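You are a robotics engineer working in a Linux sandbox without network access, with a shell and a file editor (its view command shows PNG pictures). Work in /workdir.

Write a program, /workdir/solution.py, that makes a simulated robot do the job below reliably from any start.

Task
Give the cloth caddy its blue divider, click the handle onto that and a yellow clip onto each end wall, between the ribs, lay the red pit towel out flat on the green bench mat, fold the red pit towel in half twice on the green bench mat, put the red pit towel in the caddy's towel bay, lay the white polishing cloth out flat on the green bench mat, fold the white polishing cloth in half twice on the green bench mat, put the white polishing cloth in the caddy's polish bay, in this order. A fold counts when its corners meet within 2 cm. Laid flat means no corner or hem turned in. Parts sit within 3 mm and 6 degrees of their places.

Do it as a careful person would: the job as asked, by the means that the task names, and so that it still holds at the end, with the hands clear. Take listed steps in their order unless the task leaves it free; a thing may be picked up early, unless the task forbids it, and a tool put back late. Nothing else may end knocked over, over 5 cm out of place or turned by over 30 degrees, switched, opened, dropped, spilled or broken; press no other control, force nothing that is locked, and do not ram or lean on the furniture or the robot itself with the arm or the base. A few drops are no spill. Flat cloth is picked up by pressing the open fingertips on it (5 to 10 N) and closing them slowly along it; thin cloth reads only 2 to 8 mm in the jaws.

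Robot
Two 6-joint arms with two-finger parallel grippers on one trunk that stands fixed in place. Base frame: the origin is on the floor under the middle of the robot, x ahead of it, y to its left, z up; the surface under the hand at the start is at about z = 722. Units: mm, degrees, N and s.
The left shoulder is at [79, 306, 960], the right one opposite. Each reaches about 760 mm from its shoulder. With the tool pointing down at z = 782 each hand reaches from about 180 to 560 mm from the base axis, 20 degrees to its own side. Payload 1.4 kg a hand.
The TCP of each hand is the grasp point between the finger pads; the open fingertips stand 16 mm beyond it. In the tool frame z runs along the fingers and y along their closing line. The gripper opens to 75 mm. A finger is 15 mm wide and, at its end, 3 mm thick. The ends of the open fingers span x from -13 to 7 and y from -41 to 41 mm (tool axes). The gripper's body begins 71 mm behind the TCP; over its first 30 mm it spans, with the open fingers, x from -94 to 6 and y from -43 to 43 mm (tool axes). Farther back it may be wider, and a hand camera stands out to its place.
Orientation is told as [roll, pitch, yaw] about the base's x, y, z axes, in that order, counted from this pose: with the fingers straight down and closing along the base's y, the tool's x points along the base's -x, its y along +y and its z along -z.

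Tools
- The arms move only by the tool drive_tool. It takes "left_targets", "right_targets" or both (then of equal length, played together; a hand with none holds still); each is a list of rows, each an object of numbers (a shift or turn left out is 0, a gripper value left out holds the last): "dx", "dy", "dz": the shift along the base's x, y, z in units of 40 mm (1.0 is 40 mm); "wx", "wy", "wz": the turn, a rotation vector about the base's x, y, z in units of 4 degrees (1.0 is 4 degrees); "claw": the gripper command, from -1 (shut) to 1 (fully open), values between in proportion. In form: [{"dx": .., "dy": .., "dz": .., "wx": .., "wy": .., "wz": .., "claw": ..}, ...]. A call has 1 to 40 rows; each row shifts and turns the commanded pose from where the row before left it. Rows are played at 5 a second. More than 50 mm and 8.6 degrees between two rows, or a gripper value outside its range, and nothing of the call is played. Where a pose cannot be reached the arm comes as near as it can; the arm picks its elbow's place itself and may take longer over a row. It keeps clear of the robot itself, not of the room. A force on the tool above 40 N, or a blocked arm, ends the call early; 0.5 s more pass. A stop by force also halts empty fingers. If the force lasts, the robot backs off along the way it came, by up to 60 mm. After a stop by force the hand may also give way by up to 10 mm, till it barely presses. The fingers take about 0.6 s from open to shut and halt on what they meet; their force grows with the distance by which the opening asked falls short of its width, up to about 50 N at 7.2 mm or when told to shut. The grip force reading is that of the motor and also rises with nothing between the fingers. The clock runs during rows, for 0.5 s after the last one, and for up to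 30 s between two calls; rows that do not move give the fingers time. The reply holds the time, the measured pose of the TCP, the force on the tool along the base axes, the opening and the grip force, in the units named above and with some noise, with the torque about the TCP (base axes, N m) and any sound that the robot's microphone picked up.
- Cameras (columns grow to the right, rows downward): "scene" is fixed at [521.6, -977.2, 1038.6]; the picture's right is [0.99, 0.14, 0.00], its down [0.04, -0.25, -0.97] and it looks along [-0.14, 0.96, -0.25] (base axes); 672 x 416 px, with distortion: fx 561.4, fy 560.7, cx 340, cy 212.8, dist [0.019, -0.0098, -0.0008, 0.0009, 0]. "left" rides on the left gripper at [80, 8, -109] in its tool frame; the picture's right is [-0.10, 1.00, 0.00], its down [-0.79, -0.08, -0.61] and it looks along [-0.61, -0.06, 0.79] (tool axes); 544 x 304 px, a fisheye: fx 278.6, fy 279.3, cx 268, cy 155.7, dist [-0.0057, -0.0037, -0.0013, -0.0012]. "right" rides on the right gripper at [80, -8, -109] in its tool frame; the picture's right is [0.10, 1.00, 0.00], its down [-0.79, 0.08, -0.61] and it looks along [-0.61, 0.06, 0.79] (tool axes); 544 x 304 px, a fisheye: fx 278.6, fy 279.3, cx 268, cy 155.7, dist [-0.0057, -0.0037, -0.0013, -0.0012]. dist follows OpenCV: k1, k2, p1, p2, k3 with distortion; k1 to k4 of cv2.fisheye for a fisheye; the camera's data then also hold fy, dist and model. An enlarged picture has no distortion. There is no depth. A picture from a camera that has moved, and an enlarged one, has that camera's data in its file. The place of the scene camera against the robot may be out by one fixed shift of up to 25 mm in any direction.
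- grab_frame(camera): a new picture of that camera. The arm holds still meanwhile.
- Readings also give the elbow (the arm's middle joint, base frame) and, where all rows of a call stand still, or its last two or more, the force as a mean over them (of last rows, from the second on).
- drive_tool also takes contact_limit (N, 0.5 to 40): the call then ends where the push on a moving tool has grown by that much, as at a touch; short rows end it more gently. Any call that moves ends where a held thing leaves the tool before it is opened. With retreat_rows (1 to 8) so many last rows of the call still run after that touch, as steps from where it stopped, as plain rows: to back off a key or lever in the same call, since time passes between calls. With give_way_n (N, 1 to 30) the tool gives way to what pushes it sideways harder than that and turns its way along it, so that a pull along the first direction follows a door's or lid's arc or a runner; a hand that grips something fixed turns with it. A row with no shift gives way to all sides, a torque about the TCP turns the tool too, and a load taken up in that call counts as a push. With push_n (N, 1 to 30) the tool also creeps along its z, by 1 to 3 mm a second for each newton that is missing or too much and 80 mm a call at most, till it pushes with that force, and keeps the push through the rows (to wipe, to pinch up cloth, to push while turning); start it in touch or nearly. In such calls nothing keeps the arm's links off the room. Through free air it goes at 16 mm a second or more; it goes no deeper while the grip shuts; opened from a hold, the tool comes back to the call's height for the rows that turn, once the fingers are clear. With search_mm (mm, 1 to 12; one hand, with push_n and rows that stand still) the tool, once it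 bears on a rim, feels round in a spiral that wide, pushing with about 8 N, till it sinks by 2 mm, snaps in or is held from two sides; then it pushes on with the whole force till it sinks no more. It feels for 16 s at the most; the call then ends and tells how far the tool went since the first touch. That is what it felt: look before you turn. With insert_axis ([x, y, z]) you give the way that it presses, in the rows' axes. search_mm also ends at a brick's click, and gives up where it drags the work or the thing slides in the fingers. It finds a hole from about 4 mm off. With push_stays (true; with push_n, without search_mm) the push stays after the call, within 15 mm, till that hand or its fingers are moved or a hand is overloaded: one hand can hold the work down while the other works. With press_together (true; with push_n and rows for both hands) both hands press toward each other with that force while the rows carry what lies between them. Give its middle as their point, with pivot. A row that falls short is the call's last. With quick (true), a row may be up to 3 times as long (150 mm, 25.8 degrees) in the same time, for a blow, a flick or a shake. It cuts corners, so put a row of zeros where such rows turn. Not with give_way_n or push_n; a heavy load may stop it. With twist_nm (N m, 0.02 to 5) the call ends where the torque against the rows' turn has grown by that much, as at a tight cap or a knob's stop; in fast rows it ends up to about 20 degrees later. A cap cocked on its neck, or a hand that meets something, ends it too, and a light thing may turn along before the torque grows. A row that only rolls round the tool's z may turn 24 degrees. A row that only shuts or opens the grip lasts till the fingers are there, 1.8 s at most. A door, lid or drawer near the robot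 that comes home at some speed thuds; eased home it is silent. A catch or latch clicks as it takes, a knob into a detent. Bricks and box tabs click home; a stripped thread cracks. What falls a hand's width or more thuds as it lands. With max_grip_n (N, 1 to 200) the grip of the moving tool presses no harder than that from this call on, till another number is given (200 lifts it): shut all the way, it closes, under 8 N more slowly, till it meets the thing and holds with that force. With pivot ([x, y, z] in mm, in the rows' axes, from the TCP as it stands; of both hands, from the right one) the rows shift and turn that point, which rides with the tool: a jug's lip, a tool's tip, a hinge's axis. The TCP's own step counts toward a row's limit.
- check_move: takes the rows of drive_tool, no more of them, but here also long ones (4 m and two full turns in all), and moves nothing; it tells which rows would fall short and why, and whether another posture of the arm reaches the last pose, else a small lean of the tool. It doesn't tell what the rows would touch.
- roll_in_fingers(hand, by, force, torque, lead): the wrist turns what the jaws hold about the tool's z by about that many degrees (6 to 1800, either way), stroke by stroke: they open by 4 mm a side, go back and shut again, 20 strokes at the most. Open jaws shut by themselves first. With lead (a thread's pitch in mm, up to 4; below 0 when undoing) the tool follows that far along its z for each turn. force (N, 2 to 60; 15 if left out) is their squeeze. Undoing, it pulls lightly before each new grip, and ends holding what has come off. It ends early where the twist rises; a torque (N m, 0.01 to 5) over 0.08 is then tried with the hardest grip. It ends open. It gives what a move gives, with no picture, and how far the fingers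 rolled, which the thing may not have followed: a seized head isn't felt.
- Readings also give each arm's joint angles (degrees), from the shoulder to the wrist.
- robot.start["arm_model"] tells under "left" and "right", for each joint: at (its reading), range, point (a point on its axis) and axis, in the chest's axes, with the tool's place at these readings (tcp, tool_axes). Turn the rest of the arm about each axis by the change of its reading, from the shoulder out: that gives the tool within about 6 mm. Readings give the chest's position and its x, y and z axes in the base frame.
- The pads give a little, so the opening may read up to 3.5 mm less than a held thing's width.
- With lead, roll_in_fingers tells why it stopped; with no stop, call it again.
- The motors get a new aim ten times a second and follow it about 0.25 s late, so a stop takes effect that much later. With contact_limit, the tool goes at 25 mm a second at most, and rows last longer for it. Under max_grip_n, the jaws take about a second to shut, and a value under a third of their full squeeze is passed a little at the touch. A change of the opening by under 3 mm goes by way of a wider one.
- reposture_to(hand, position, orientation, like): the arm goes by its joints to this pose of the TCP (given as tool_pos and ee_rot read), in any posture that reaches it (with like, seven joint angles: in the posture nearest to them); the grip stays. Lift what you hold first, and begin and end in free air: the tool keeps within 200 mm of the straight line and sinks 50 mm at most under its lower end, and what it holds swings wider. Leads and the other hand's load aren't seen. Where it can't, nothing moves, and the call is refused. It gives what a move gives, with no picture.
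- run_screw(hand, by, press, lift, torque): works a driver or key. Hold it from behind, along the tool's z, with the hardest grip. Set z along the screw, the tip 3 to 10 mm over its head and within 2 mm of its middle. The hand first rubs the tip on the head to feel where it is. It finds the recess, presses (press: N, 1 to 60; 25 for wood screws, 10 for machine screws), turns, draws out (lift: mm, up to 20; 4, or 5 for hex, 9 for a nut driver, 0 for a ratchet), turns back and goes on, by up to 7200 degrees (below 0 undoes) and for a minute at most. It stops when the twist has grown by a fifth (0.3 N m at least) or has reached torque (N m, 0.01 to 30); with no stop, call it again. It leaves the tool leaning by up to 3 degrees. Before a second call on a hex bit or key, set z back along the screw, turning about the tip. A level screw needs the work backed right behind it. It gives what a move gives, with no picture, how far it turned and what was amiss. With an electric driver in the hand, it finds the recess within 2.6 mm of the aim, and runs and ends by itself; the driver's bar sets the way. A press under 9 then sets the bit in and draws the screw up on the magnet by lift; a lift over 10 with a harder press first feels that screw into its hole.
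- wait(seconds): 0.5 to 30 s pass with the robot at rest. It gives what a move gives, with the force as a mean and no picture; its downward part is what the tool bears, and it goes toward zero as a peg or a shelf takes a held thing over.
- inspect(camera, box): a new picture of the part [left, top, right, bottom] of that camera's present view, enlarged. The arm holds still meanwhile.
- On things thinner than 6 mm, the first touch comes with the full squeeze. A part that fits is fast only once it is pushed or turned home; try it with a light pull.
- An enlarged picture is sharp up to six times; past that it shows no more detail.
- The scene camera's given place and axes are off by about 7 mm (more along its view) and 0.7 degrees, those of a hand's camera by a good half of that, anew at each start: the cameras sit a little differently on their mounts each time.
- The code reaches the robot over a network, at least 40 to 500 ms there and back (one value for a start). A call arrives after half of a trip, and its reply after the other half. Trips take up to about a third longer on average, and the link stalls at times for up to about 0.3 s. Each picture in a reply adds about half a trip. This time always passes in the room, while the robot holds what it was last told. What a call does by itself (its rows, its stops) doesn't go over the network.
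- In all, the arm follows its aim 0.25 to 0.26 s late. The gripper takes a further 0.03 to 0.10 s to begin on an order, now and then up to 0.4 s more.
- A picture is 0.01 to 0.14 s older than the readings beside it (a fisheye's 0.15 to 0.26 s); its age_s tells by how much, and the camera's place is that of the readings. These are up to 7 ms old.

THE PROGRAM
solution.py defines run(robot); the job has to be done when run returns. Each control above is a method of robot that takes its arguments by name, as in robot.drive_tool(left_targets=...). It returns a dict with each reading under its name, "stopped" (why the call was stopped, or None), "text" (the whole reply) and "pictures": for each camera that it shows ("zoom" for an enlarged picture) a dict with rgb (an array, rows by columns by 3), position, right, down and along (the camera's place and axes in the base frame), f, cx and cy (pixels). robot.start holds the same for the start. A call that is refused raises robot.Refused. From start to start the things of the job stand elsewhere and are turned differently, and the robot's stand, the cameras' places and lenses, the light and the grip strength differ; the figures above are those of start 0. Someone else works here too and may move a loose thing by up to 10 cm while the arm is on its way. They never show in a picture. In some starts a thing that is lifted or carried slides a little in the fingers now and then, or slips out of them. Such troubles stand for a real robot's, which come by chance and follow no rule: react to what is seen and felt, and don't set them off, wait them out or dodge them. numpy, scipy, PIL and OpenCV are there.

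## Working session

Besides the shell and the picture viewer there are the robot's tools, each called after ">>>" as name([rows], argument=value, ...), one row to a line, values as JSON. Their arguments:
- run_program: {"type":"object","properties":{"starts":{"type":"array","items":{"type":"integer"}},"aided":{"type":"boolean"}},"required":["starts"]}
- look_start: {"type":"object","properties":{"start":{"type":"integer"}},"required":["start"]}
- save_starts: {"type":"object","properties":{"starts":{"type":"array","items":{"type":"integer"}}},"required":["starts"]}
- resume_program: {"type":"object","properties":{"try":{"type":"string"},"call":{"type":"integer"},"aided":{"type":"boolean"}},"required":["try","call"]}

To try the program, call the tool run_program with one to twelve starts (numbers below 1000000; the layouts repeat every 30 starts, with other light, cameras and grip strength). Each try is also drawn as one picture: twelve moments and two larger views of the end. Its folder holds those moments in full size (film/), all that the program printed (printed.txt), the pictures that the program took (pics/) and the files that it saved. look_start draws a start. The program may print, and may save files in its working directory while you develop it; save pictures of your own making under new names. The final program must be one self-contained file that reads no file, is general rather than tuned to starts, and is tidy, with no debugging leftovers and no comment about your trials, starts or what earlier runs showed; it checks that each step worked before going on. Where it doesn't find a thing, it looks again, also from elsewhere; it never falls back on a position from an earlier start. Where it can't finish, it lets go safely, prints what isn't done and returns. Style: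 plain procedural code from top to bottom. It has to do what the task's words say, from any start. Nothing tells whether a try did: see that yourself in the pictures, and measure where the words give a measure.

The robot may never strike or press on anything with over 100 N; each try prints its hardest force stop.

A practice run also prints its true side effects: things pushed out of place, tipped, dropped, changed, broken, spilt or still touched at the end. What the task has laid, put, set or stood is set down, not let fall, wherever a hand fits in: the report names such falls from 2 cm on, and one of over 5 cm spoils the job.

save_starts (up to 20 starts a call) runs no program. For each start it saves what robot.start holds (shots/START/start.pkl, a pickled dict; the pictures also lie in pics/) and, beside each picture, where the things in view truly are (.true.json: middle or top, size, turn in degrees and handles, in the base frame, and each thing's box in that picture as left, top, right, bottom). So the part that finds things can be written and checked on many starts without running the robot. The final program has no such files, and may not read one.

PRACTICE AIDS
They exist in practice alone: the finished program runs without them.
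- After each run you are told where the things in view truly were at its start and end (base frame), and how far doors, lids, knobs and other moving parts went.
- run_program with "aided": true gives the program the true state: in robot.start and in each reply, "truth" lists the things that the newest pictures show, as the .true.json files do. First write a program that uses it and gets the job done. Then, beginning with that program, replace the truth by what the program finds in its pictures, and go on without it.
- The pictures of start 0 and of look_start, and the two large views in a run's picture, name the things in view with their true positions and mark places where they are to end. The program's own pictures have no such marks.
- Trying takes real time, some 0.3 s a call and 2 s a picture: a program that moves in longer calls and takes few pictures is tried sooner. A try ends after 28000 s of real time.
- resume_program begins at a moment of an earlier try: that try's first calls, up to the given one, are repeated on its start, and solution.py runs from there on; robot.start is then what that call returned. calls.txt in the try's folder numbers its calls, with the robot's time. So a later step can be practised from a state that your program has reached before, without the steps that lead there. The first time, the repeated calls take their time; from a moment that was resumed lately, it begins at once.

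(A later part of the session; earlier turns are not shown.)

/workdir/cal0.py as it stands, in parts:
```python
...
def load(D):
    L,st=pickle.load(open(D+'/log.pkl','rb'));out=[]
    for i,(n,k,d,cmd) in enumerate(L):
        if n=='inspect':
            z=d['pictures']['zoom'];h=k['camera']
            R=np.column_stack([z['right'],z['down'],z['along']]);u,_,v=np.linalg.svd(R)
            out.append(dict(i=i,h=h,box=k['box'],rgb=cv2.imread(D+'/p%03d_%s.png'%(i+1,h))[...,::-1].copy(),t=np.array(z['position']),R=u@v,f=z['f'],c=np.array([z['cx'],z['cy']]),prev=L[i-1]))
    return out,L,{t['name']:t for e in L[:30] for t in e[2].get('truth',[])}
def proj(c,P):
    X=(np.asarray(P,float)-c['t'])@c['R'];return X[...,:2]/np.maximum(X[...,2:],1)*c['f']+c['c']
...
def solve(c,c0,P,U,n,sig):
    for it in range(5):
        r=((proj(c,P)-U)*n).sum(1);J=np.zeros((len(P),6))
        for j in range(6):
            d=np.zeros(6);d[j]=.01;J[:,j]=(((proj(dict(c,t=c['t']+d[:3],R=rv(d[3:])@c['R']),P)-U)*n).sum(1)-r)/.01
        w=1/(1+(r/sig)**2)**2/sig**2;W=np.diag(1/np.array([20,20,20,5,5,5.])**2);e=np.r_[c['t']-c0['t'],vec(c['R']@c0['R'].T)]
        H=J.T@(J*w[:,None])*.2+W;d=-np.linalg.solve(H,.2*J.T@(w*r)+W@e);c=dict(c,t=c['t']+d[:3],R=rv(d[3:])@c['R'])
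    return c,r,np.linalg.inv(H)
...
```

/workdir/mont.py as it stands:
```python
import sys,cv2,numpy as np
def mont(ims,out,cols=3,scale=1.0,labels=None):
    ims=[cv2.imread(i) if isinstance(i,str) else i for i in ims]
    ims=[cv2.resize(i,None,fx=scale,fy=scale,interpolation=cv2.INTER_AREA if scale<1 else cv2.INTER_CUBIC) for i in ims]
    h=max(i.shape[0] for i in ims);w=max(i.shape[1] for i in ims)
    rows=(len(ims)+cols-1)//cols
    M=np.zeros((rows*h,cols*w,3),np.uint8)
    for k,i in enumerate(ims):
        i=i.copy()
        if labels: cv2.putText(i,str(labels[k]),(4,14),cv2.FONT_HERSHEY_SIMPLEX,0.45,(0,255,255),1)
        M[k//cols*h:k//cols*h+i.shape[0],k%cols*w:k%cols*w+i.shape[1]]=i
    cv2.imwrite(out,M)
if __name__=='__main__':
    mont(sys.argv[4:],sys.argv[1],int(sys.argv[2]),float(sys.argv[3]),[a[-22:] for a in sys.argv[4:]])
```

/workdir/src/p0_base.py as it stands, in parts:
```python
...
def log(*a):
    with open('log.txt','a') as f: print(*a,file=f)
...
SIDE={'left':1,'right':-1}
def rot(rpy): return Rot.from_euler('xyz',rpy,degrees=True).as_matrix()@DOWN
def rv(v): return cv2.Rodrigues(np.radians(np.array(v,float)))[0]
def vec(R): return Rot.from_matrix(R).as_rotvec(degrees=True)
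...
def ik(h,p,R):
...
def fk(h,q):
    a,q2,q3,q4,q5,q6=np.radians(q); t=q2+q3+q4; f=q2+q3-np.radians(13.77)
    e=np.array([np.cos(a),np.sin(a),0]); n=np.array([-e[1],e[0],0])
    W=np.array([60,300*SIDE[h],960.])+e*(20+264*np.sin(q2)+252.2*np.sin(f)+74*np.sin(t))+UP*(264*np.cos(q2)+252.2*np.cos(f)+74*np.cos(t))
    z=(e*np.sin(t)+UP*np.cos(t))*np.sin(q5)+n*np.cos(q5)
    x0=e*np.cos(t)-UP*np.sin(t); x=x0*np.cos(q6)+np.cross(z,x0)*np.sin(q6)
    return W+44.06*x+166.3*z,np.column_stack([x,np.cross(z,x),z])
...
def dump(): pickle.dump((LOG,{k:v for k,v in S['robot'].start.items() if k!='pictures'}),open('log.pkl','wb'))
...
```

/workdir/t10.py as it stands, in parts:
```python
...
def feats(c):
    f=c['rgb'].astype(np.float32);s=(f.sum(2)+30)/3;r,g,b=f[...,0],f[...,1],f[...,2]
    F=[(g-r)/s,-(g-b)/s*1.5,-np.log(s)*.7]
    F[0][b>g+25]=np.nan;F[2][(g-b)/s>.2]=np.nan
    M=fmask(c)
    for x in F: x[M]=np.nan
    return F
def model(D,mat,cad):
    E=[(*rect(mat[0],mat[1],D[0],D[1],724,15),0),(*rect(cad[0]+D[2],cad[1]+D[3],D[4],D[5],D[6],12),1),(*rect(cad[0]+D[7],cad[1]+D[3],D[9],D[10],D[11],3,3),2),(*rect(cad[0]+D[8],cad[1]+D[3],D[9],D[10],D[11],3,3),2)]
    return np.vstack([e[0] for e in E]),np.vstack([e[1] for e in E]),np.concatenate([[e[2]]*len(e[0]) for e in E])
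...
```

View /workdir/v/a.png

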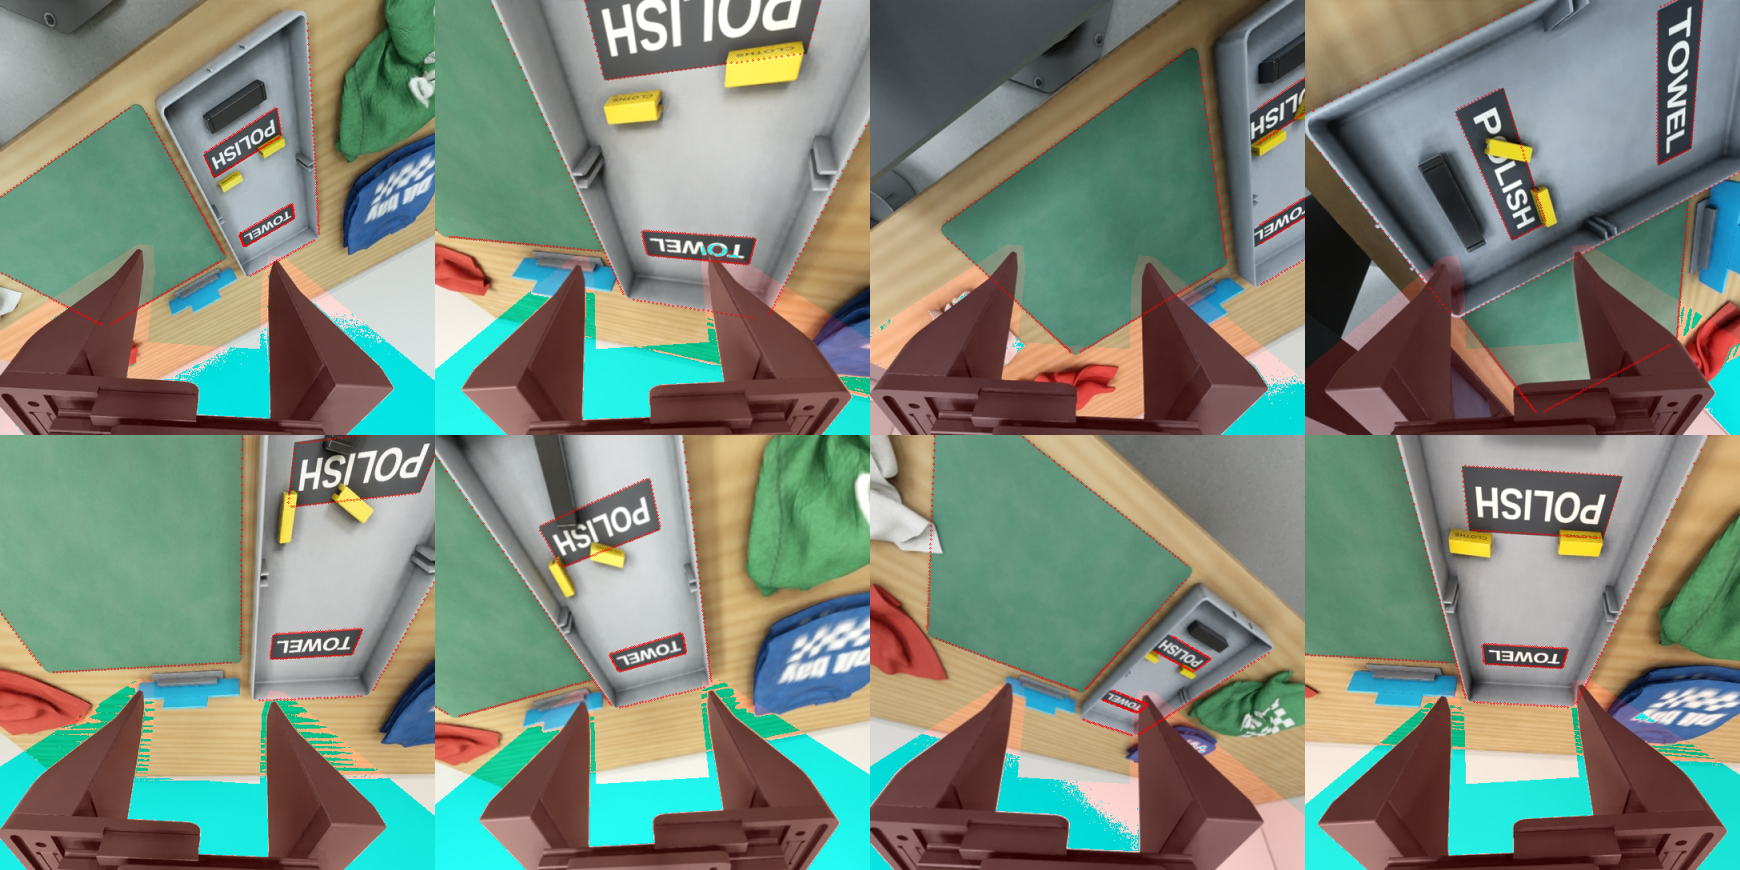

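```bash
cd /workdir && cat > t11.py <<'E'
src=open('/workdir/t10.py').read();exec(src[:src.index('OBS=[]')])
OBS=pickle.load(open('obs.pkl','rb'))
keys=sorted({(o['s'],o['c']['h']) for o in OBS})
G=np.r_[D,np.zeros(3),np.zeros(3*len(keys))]
P0,N0,K0=model(D,np.zeros(3),np.zeros(3))
B=np.array([(model(D+np.eye(12)[j]*1e-3,np.zeros(3),np.zeros(3))[0]-P0)/1e-3 for j in range(12)])
def res(o,G,d):
    k=keys.index((o['s'],o['c']['h']));e=G[15+3*k:18+3*k];c=o['c'];g=o['g']
    P=P0[g]+np.tensordot(G[:12]-D,B[:,g],1)+np.where(K0[g,None]==0,o['mat'],o['cad'])*[1,1,0]
    c=dict(c,t=c['t']+d[:3],R=rv(d[3:])@c['R'],f=c['f']+e[0],c=c['c']+e[1:])
    return ((proj(c,P)-o['U'])*o['n']).sum(1)+G[12:15][K0[g]]
for it in range(8):
    H=np.eye(len(G))*.1;b=np.zeros(len(G));keep=[]
    for o in OBS:
        z=np.zeros(6);r=res(o,G,z);w=1/(1+(r/.3)**2)**2/.09;k=keys.index((o['s'],o['c']['h']))
        A=np.array([(res(o,G,e*.01)-r)/.01 for e in np.eye(6)]).T;J=np.zeros((len(r),len(G)))
        for j in list(range(15))+list(range(15+3*k,18+3*k)): J[:,j]=(res(o,G+np.eye(len(G))[j]*.01,z)-r)/.01
        Ai=np.linalg.inv(A.T@(A*w[:,None])+np.eye(6)*.01);X=A.T@(J*w[:,None]);a=A.T@(w*r)
        H+=J.T@(J*w[:,None])-X.T@Ai@X;b+=J.T@(w*r)-X.T@Ai@a;keep.append((Ai,X,a));o['r']=r;o['H']=np.linalg.inv(Ai)
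    dG=-np.linalg.solve(H,b);G+=dG
    for o,(Ai,X,a) in zip(OBS,keep): d=-Ai@(a+X@dG);c=o['c'];o['c']=dict(c,t=c['t']+d[:3],R=rv(d[3:])@c['R'])
    print(np.median(abs(np.concatenate([o['r'] for o in OBS]))).round(3),G[:15])
print(G[15:].reshape(-1,3))
pickle.dump((OBS,G,keys),open('obs2.pkl','wb'))
E
time python3 t11.py
```

```text
0.133 [317.26 327.40  -0.29  -0.95 355.25 177.31 765.69 -68.69 108.16  41.46 119.49 726.41  -0.23   0.27  -0.22]
0.088 [317.70 327.95  -0.36  -1.30 355.40 177.13 765.59 -68.77 108.09  41.62 119.36 726.53  -0.31   0.37  -0.29]
0.082 [317.94 328.24  -0.40  -1.45 355.49 177.07 765.55 -68.81 108.07  41.70 119.32 726.59  -0.35   0.42  -0.32]
0.08 [318.06 328.38  -0.41  -1.51 355.54 177.05 765.54 -68.83 108.06  41.73 119.31 726.63  -0.36   0.44  -0.33]
0.079 [318.13 328.45  -0.41  -1.52 355.58 177.04 765.53 -68.84 108.07  41.75 119.31 726.65  -0.36   0.46  -0.34]
0.078 [318.17 328.49  -0.41  -1.51 355.61 177.03 765.53 -68.85 108.08  41.76 119.31 726.66  -0.36   0.47  -0.34]
0.078 [318.21 328.53  -0.41  -1.50 355.64 177.04 765.52 -68.85 108.09  41.77 119.31 726.67  -0.37   0.48  -0.34]
0.078 [318.24 328.56  -0.41  -1.49 355.67 177.05 765.52 -68.86 108.10  41.77 119.32 726.67  -0.37   0.49  -0.34]
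[[ 0.09 -0.28  0.12]
 [ 0.63 -0.09  0.72]
 [-0.46 -0.33 -0.70]
 [-0.62 -0.21 -0.53]
 [-0.75 -0.18 -0.97]
 [-0.32 -0.12 -0.45]
 [ 0.09 -0.43  0.01]
 [-0.95 -0.47 -1.01]]
real	0m5.360s
user	0m5.043s
sys	0m0.203s
```

```bash
cd /workdir && sed -i 's/^D=np.array.*/D=np.array([320,330,0,0,357.5,178,765.7,-69,109,42,120,726.6])/' t10.py && python3 - <<'E'
s=open('/workdir/t10.py').read()
s=s.replace("F=[(g-r)/s,-(g-b)/s*1.5,-np.log(s)*.7]","m=cv2.blur(s,(61,61));F=[(g-r)/m,-(g-b)/m*1.5,-s/m*.8]")
open('/workdir/t10.py','w').write(s)
s=open('/workdir/t11.py').read()
s=s.replace("H=np.eye(len(G))*.1;","H=np.eye(len(G))*.1;H[0,0]=H[1,1]=1e7;")
open('/workdir/t11.py','w').write(s)
E
python3 t10.py | tail -1; python3 t11.py | tail -9
cat > t12.py <<'E'
src=open('/workdir/t10.py').read();exec(src[:src.index('OBS=[]')])
OBS,G,keys=pickle.load(open('obs2.pkl','rb'))
def lever(h,q):
    a,q2,q3,q4,q5,q6=np.radians(q);t=q2+q3+q4;f=q2+q3-np.radians(13.77)
    hand=74*np.sin(t)+60*np.sin(t)*np.sin(q5)
    t4=hand;t3=hand+1.8*252*np.sin(f);t2=t3+3*264*np.sin(q2);t5=-60*np.cos(t)*np.cos(q5)
    return np.array([0,t2,t3,t4,t5,0])/100
for name in ['off','off+cam','off+cam+sag','off+cam+sag+base','off+cam+sag+base+lash','off+cam+sag+base+gain','off+cam+sag+base+dir','off+cam+sag+base+tilt']:
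  out=[]
  for s,h in keys:
    O=[o for o in OBS if (o['s'],o['c']['h'])==(s,h)]
    for o in O:
        o['q']=ik(h,np.array(o['p']),rot(o['rpy']));o['L']=np.linalg.cholesky(np.linalg.inv(np.linalg.inv(o['H'])*4+np.diag([.5,.5,.5,.15,.15,.15])**2)).T
        o['dir']=np.tanh((ik(h,*o['cmd'])-o['q'])/.3)
    def err(x,o):
        p,R=fk(h,o['q']);ct=R.T@(o['c0']['t']-p);cR=R.T@o['c0']['R'];tq=lever(h,o['q'])
        q=o['q']+x[:6]
        if 'sag' in name:q=q+x[12:18]*tq
        if 'lash' in name:q=q+x[21:27]*np.tanh(tq*20)
        if 'dir' in name:q=q+x[21:27]*o['dir']
        if 'gain' in name:q=q+x[21:27]*np.radians(o['q']-[0,30,80,60,90,0])
        p,R=fk(h,q)
        if 'tilt' in name:p=rv(x[21:24])@(p-[60,300*SIDE[h],900])+[60,300*SIDE[h],900];R=rv(x[21:24])@R
        if 'cam' in name:ct=ct+x[6:9];cR=rv(x[9:12])@cR
        if 'base' in name:p=p+x[18:21]
        return np.r_[p+R@ct-o['c']['t'],vec(R@cR@o['c']['R'].T)]
    sd=np.r_[[3]*6,[3]*3,[.5]*3,[.5]*6,[3]*3,[1]*6]
    f=least_squares(lambda x:np.r_[np.concatenate([o['L']@err(x,o) for o in O]),x/sd],np.zeros(27),loss='soft_l1')
    out.append(np.sqrt(np.mean(f.fun[:-27]**2)))
    if name in('off+cam+sag+base+dir','off+cam+sag+base'):print(s,h[0],f.x,np.median(abs(np.array([err(f.x,o) for o in O])),0))
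  print(name,np.array(out))
E
time python3 t12.py
```

```text
[0.70 0.90 0.90 0.94 0.94 0.94 0.95 0.95 0.95 0.95 0.95 0.96 0.96 0.96 0.96 0.96 0.97 0.97 0.97 0.97 0.97 0.97 0.98 0.98 0.98 0.98 0.98 0.99 0.99 0.99]
0.066 [320.00 330.00  -0.11   0.05 357.92 177.95 765.64 -69.04 109.02  42.01 120.02 726.57  -0.20   0.32  -0.21]
[[ 0.05 -0.30 -0.10]
 [ 0.41 -0.30  0.18]
 [-0.34 -0.33 -0.57]
 [-0.14 -0.40 -0.39]
 [-0.29 -0.30 -0.57]
 [-0.18 -0.23 -0.37]
 [ 0.14 -0.33 -0.02]
 [-0.35 -0.38 -0.67]]
off [2.35 2.74 3.47 2.89 2.65 2.04 4.92 2.78]
off+cam [2.01 1.59 2.45 2.31 1.65 1.68 3.55 1.60]
off+cam+sag [1.84 1.24 2.36 1.96 1.49 1.60 3.44 1.47]
30 l [ 0.38 -0.65  0.55 -1.53  0.07  4.85 -1.65  0.46  2.77  0.14  0.29  0.05 -0.00  0.05 -0.05  0.39  0.22 -0.00 -6.27 -3.54  0.67  0.00  0.00  0.00  0.00  0.00  0.00] [0.41 0.46 0.38 0.14 0.08 0.22]
30 r [-0.95 -0.80 -0.39 -0.85 -2.41 -0.08 -4.09  2.26  3.09  0.25 -0.07 -0.12 -0.00  0.05  0.12  0.88  0.27 -0.00 -3.47 -0.77  0.24  0.00  0.00  0.00  0.00  0.00  0.00] [0.27 0.49 0.39 0.08 0.06 0.17]
31 l [ 0.23 -1.13  1.03 -1.67 -1.04  2.64 -2.22  1.73  4.07 -0.35 -0.43 -0.02 -0.00  0.05 -0.07  1.10  0.17  0.00 -6.08 -6.39 -0.59  0.00  0.00  0.00  0.00  0.00  0.00] [0.56 0.49 0.85 0.12 0.08 0.15]
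31 r [-0.47 -1.06  0.78  1.11 -0.74  1.50 -3.04 -0.17  1.68 -0.05  0.19  0.07 -0.00  0.05 -0.02  0.90  0.26 -0.00  8.14 -0.63 -2.18  0.00  0.00  0.00  0.00  0.00  0.00] [0.44 0.53 0.54 0.18 0.07 0.24]
37 l [ 0.30 -0.92 -0.50 -1.34 -0.38 -1.81  3.06 -1.01 -1.31  0.05  0.02  0.01  0.00  0.06  0.22  0.62  0.49  0.00 -4.98 -1.39 -0.04  0.00  0.00  0.00  0.00  0.00  0.00] [0.51 0.63 0.58 0.15 0.07 0.18]
37 r [ 0.38 -0.62  0.96 -0.28  1.69 -0.67 -0.53  1.52  2.73 -0.31  0.25 -0.10  0.00  0.05 -0.09  1.00 -0.03 -0.00  1.21  2.14  1.14  0.00  0.00  0.00  0.00  0.00  0.00] [0.41 0.75 0.63 0.26 0.09 0.14]
54 l [-0.86 -0.62 -1.06 -1.02 -2.50  3.97 -4.85  2.44  4.96  0.30  0.03 -0.05  0.00  0.04  0.26  0.70  1.09  0.00 -5.15 -3.52  0.34  0.00  0.00  0.00  0.00  0.00  0.00] [0.48 0.50 0.54 0.09 0.12 0.36]
54 r [-0.50 -1.20  0.68 -0.07 -0.09  1.25 -5.31  2.89  3.98  0.02  0.14 -0.08 -0.00  0.05  0.09  0.89  0.36 -0.00  3.13  1.09  0.51  0.00  0.00  0.00  0.00  0.00  0.00] [0.49 0.71 0.67 0.16 0.12 0.34]
off+cam+sag+base [1.33 1.01 1.55 1.20 1.23 1.51 3.36 1.34]
off+cam+sag+base+lash [1.32 1.00 1.52 1.17 1.23 1.51 3.37 1.34]
off+cam+sag+base+gain [1.30 0.96 1.49 1.10 1.11 1.46 3.29 1.21]
30 l [ 0.36 -0.37  0.03 -1.39  0.05  4.83 -1.62  0.60  1.98  0.16  0.26  0.04 -0.00  0.02  0.01  0.32 -0.25 -0.00 -6.71 -3.68 -0.37 -0.20  0.01 -0.02 -0.07 -0.16 -0.15] [0.38 0.29 0.38 0.08 0.04 0.05]
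30 r [-0.86 -0.43 -0.52 -0.82 -2.37 -0.00 -3.77  2.15  1.80  0.23 -0.09 -0.11 -0.00  0.04  0.08  0.74  0.18 -0.00 -4.08 -1.27 -0.55 -0.21 -0.04 -0.00 -0.02 -0.03 -0.11] [0.24 0.23 0.28 0.09 0.07 0.05]
31 l [ 0.23 -0.79  0.81 -1.32 -1.03  2.67 -1.94  2.04  2.94 -0.33 -0.42 -0.04  0.00  0.03 -0.13  0.75  0.04  0.00 -6.71 -5.96 -2.43 -0.19 -0.04 -0.04 -0.11 -0.08 -0.19] [0.29 0.36 0.55 0.11 0.08 0.06]
31 r [-0.41 -1.20  0.75  1.13 -0.75  1.61 -3.24 -0.41  1.62 -0.06  0.19  0.08  0.00  0.08 -0.02  0.75 -0.15  0.00  8.10 -0.80 -2.19 -0.21 -0.12 -0.04 -0.06 -0.10 -0.17] [0.28 0.36 0.44 0.16 0.07 0.08]
37 l [ 0.46 -0.73 -0.44 -1.25 -0.36 -1.68  2.96 -1.23 -2.36  0.07 -0.04  0.02 -0.00  0.05  0.18  0.34  0.31  0.00 -5.57 -1.83 -0.92 -0.19 -0.07 -0.10 -0.07 -0.13 -0.19] [0.39 0.36 0.59 0.10 0.06 0.09]
37 r [ 0.34 -0.38  1.19 -0.39  1.69 -0.64 -0.19  1.40  0.96 -0.29  0.19 -0.09 -0.00  0.04 -0.15  0.89 -0.19  0.00  0.79  2.20  0.14 -0.20 -0.12 -0.08 -0.04 -0.07 -0.22] [0.43 0.32 0.66 0.24 0.10 0.08]
54 l [-0.70 -0.82 -1.04 -0.93 -2.41  4.18 -4.89  2.00  3.86  0.29  0.10 -0.05  0.00  0.07  0.21  0.41  0.69 -0.00 -5.70 -4.37 -0.68 -0.21 -0.08  0.01 -0.08 -0.18 -0.34] [0.34 0.52 0.27 0.08 0.04 0.10]
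54 r [-0.55 -0.66  0.33  0.15 -0.12  1.22 -5.10  2.48  2.44  0.06  0.19 -0.07 -0.00  0.03  0.03  0.63  0.06  0.00  1.64  1.15 -1.20 -0.22 -0.03 -0.05 -0.14 -0.17 -0.31] [0.30 0.45 0.52 0.13 0.10 0.07]
off+cam+sag+base+dir [1.05 0.60 1.29 0.84 0.90 1.20 3.21 0.86]
off+cam+sag+base+tilt [0.92 0.88 0.99 0.98 0.97 1.01 3.35 1.21]
real	2m17.483s
user	2m14.390s
sys	0m0.114s
```

```bash
cd /workdir && cat > t13.py <<'E'
exec(open('/workdir/cal0.py').read())
X=[]
for s in (30,31,37,54):
    L,st=pickle.load(open(f'runs/006_start{s}/log.pkl','rb'));prev={};grp=0
    for n,k,d,cmd in L:
        for h in SIDE:
            if h+'_tool_pos' not in d: continue
            q=ik(h,np.array(d[h+'_tool_pos']),rot(d[h+'_ee_rot']));qc=ik(h,*cmd[h])
            if h+'_targets' in k:
                if len(k[h+'_targets'])!=2: grp+=1
                else: X.append((s*1000+grp,q-prev[h],qc-q,q,qc-prev[h]))
            prev[h]=q
g=np.array([x[0] for x in X]);dq=np.array([x[1] for x in X]);lag=np.array([x[2] for x in X]);push=np.array([x[4] for x in X])
im=np.full((900,1500,3),255,np.uint8)
for j in range(6):
    o=np.array([250+500*(j%3),225+450*(j//3)])
    for t in range(-3,4): cv2.line(im,tuple(o+[t*70,-200]),tuple(o+[t*70,200]),(220,220,220));cv2.line(im,tuple(o+[-230,t*50]),tuple(o+[230,t*50]),(220,220,220))
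    for a,b,c in zip(dq[:,j],lag[:,j],g):
        if abs(a)<3.3 and c//1000 in(30,37): cv2.circle(im,tuple((o+[a*70,-b*100]).astype(int)),2,[(255,0,0),(0,0,255),(0,160,0),(0,0,0)][(c//1000==37)*2+(c%1000>27)],-1)
    d=[lag[i,j]-lag[i-k,j] for i in range(8,len(g)) for k in range(1,8) if g[i]==g[i-k] and min(abs(dq[i,j]),abs(dq[i-k,j]))>.15 and dq[i,j]*dq[i-k,j]>0]
    print(j,len(d),np.std(d).round(3),np.median(np.abs(d)).round(3))
cv2.imwrite('v/a.png',im)
E
python3 t13.py
```

```text
Traceback (most recent call last):
  File "/workdir/t13.py", line 11, in <module>
    else: X.append((s*1000+grp,q-prev[h],qc-q,q,qc-prev[h]))
                                 ~~~~^^^
KeyError: 'left'
```

View /workdir/v/a.png

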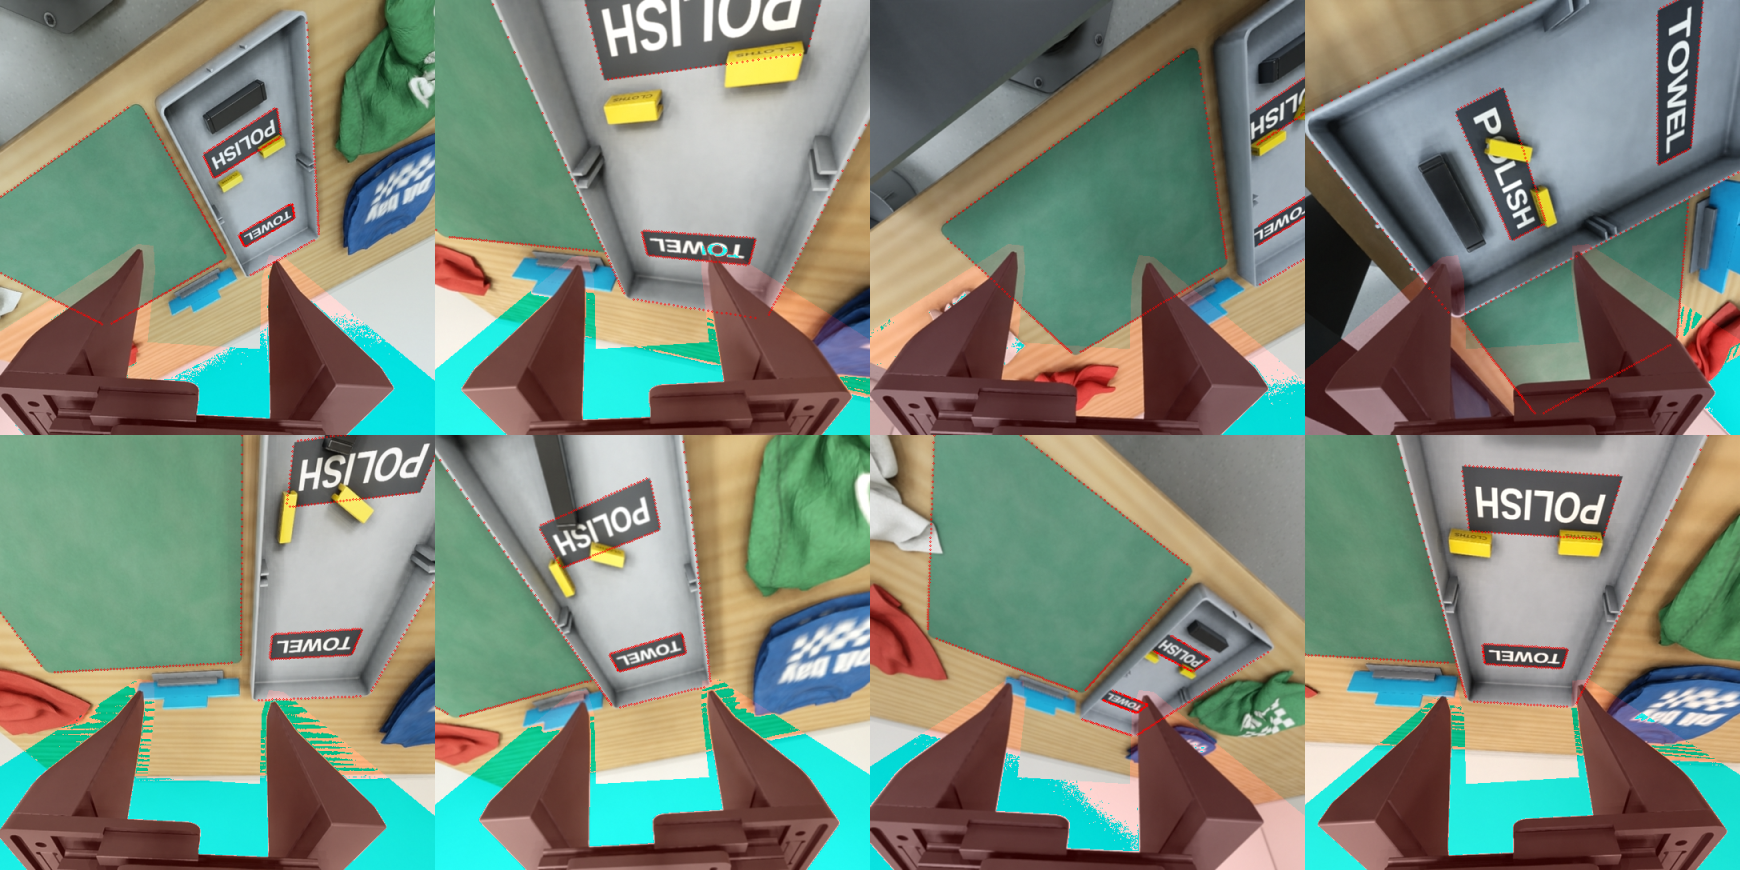

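```bash
cd /workdir && sed -i "s/if len(k\[h+'_targets'\])!=2:/if len(k[h+'_targets'])!=2 or h not in prev:/" t13.py && python3 t13.py
```

```text
0 218 0.233 0.13
1 130 0.513 0.209
2 275 0.747 0.384
3 410 0.676 0.356
4 290 0.432 0.219
5 240 0.373 0.226
```

View /workdir/v/a.png

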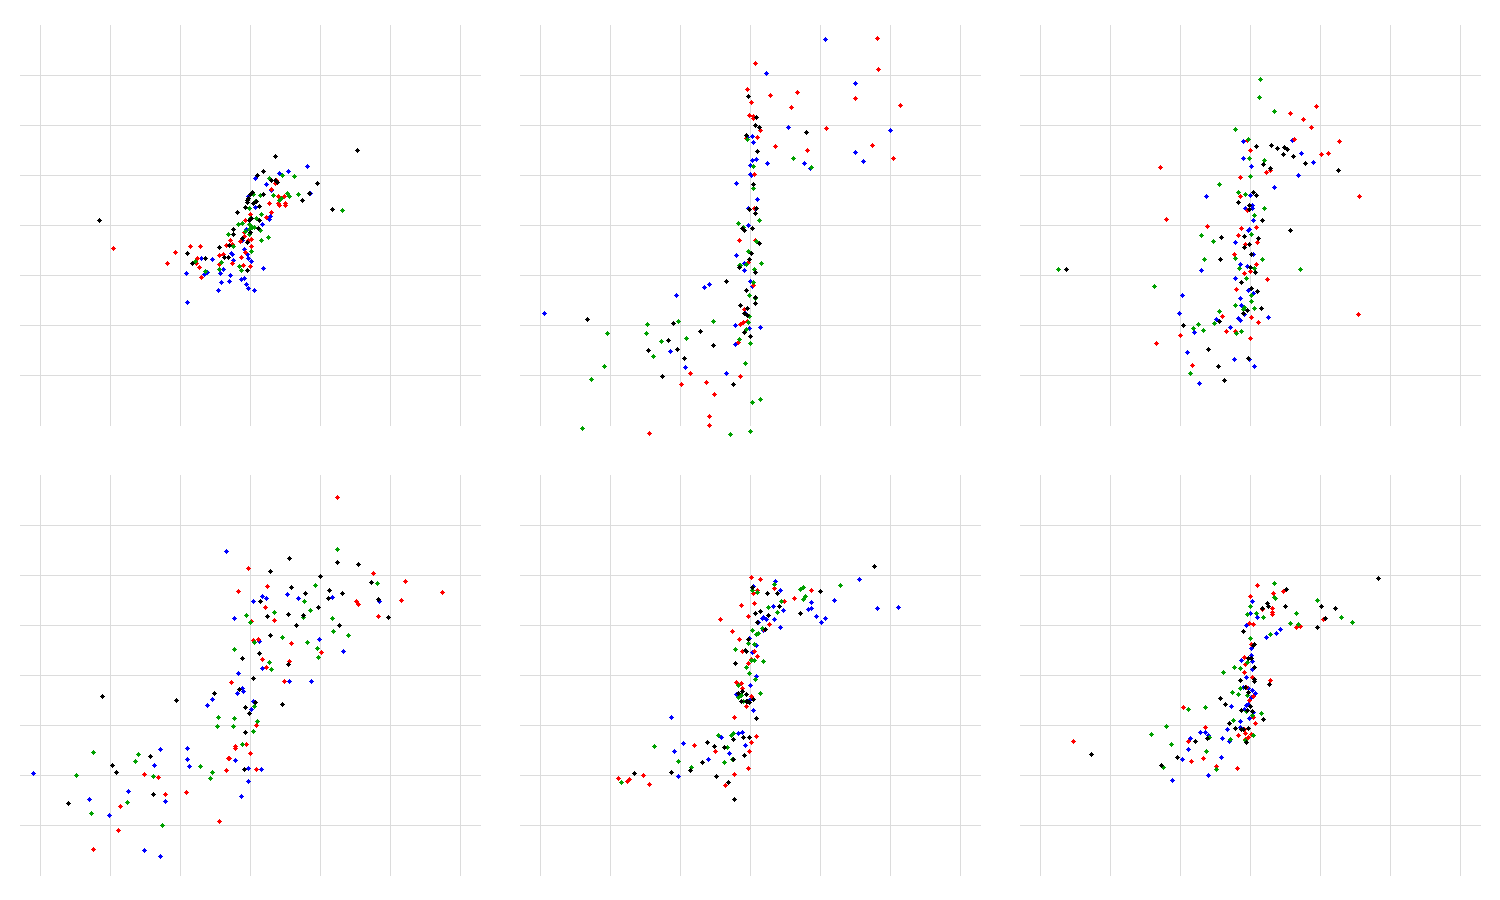

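```bash
cd /workdir && cat > t14.py <<'E'
exec(open('/workdir/cal0.py').read())
import glob,json,collections
C=collections.defaultdict(list)
for s in range(30):
    T={t['name']:t for c in('scene','left','right') for t in json.load(open(f'shots/{s}/pics/000_{c}.true.json'))['things']}
    C[tuple(T['cloth caddy']['centre'][:2])].append(s)
print(dict(C))
M=collections.defaultdict(list)
for f in glob.glob('runs/00[456]_*/log.pkl'):
    L=pickle.load(open(f,'rb'));L=L[0] if isinstance(L,tuple) else L
    for e in L:
        for t in e[2].get('truth',[]):
            if t['name'] in('red pit towel','white polishing cloth'):
                c=np.array(t['own_corners']);M[t['name']].append(np.r_[np.linalg.norm(c-np.roll(c,1,0),axis=1),np.linalg.norm(c-np.roll(c,2,0),axis=1)[:2]])
for k in M: print(k,np.max(M[k],0))
fs=[f for s in(9,5,12,3,2,6,20,1) for f in sorted(glob.glob(f'runs/006_start{s}/p0*_[lr]*.png'))]
print(len(fs));mont(fs[:54],'v/a.png',9,.41,[f[9:] for f in fs])
E
python3 t14.py
```

```text
{(460.0, 93.0): [0, 2, 5, 8, 9, 13, 14, 16, 27], (410.0, 43.0): [1, 3, 4, 12, 15, 19, 21, 23, 26, 28], (460.0, 43.0): [6, 10, 11, 20], (410.0, 93.0): [7, 18, 22], (510.0, 93.0): [17, 24], (460.0, -7.0): [25], (510.0, 43.0): [29]}
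red pit towel [256.14 255.71 228.54 251.02 358.47 332.62]
white polishing cloth [237.26 230.49 228.36 240.86 270.51 333.65]
56
```

View /workdir/v/a.png

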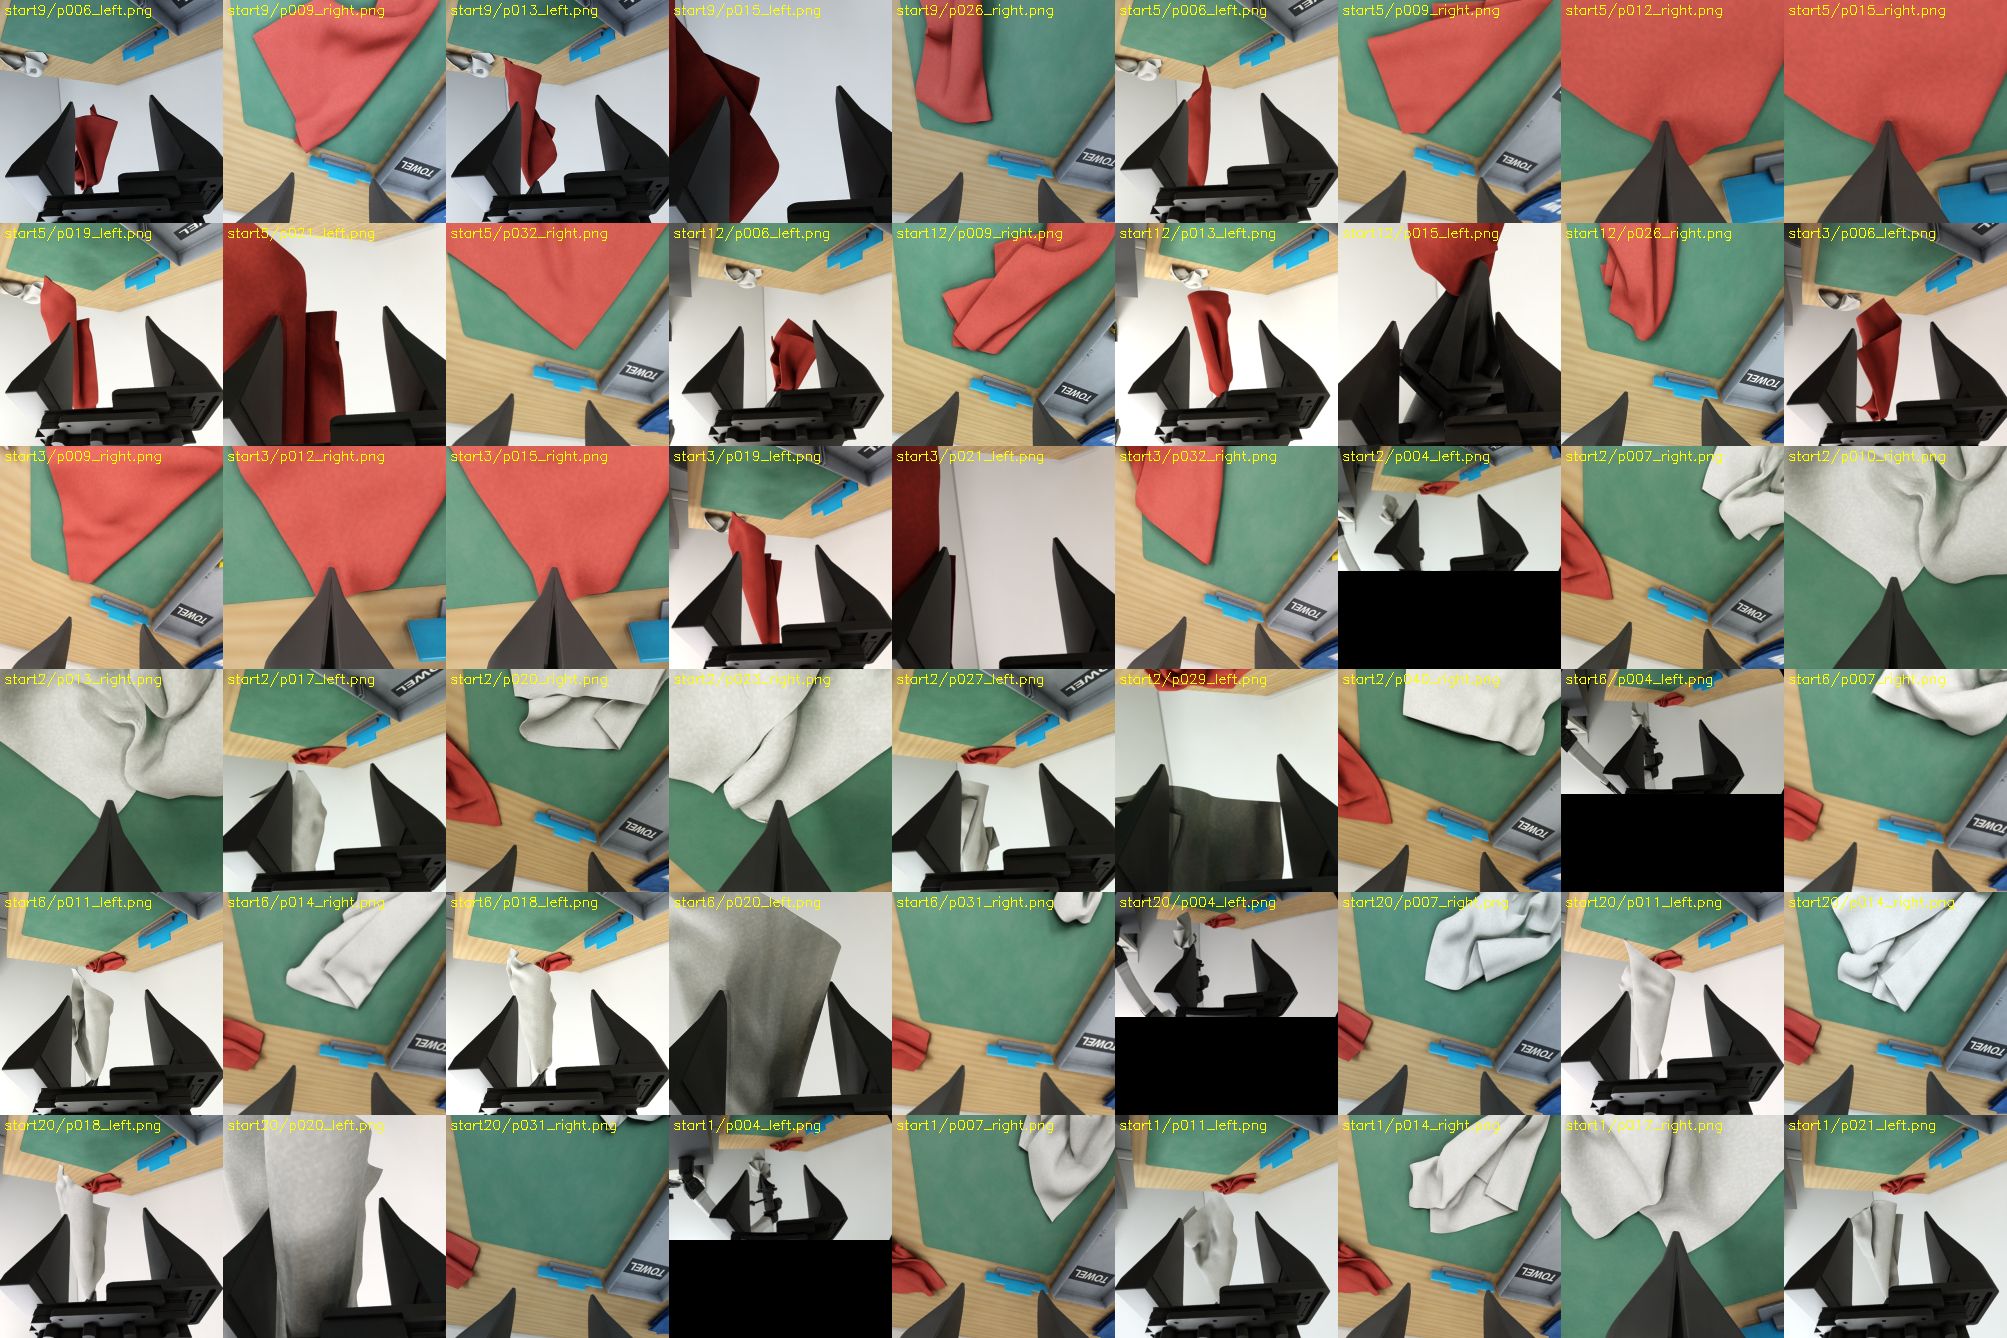

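```bash
cd /workdir && python3 - <<'E'
from mont import mont
import cv2,glob
fs=['runs/006_start'+f+'.png' for f in '6/p011_left 6/p018_left 20/p011_left 20/p018_left 1/p011_left 1/p021_left 3/p006_left 12/p013_left'.split()]
ims=[cv2.resize(cv2.imread(f)[60:470,90:360][::-1,::-1],None,fx=1.8,fy=1.8,interpolation=cv2.INTER_CUBIC) for f in fs]
mont(ims,'v/a.png',4,1,[f[9:] for f in fs])
E
grep -h "white pol" runs/006_start{6,20}/log.txt | sed "s/.*'own_corners'//" | cut -c1-140
```

```text
: [[313.0, -238.0, 727.0], [421.0, -285.0, 736.0], [373.0, -116.0, 725.0], [389.0, -183.0, 729.0]], 'lies_open': 0.28}
: [[397.0, -252.0, 1038.0], [403.0, -226.0, 1146.0], [401.0, -208.0, 956.0], [354.0, -208.0, 870.0]], 'lies_open': 0.15}
: [[396.0, -173.0, 725.0], [307.0, -101.0, 745.0], [465.0, -248.0, 749.0], [504.0, -315.0, 725.0]], 'lies_open': 0.37}
: [[410.0, -182.0, 927.0], [334.0, -186.0, 832.0], [462.0, -232.0, 936.0], [420.0, -236.0, 1134.0]], 'lies_open': 0.17}
: [[408.0, -185.0, 928.0], [423.0, -229.0, 837.0], [451.0, -240.0, 932.0], [420.0, -236.0, 1135.0]], 'lies_open': 0.1}
: [[388.0, -122.0, 1033.0], [416.0, -136.0, 928.0], [439.0, -150.0, 1023.0], [406.0, -339.0, 1053.0]], 'lies_open': 0.2}
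: [[316.0, -118.0, 749.0], [389.0, -117.0, 726.0], [379.0, -136.0, 741.0], [335.0, -341.0, 726.0]], 'lies_open': 0.26}
: [[350.0, -241.0, 725.0], [494.0, -273.0, 726.0], [448.0, -178.0, 725.0], [347.0, -142.0, 725.0]], 'lies_open': 0.37}
: [[401.0, -204.0, 917.0], [418.0, -225.0, 1143.0], [397.0, -201.0, 919.0], [334.0, -176.0, 830.0]], 'lies_open': 0.18}
: [[467.0, -292.0, 732.0], [342.0, -125.0, 769.0], [477.0, -255.0, 738.0], [503.0, -329.0, 734.0]], 'lies_open': 0.44}
: [[414.0, -192.0, 929.0], [326.0, -200.0, 828.0], [444.0, -178.0, 919.0], [416.0, -225.0, 1148.0]], 'lies_open': 0.18}
: [[427.0, -235.0, 932.0], [417.0, -208.0, 831.0], [442.0, -217.0, 923.0], [416.0, -224.0, 1149.0]], 'lies_open': 0.11}
: [[352.0, -184.0, 882.0], [347.0, -91.0, 934.0], [422.0, -139.0, 1024.0], [407.0, -339.0, 1053.0]], 'lies_open': 0.18}
: [[381.0, -179.0, 725.0], [293.0, -68.0, 726.0], [331.0, -108.0, 743.0], [304.0, -315.0, 747.0]], 'lies_open': 0.45}
```

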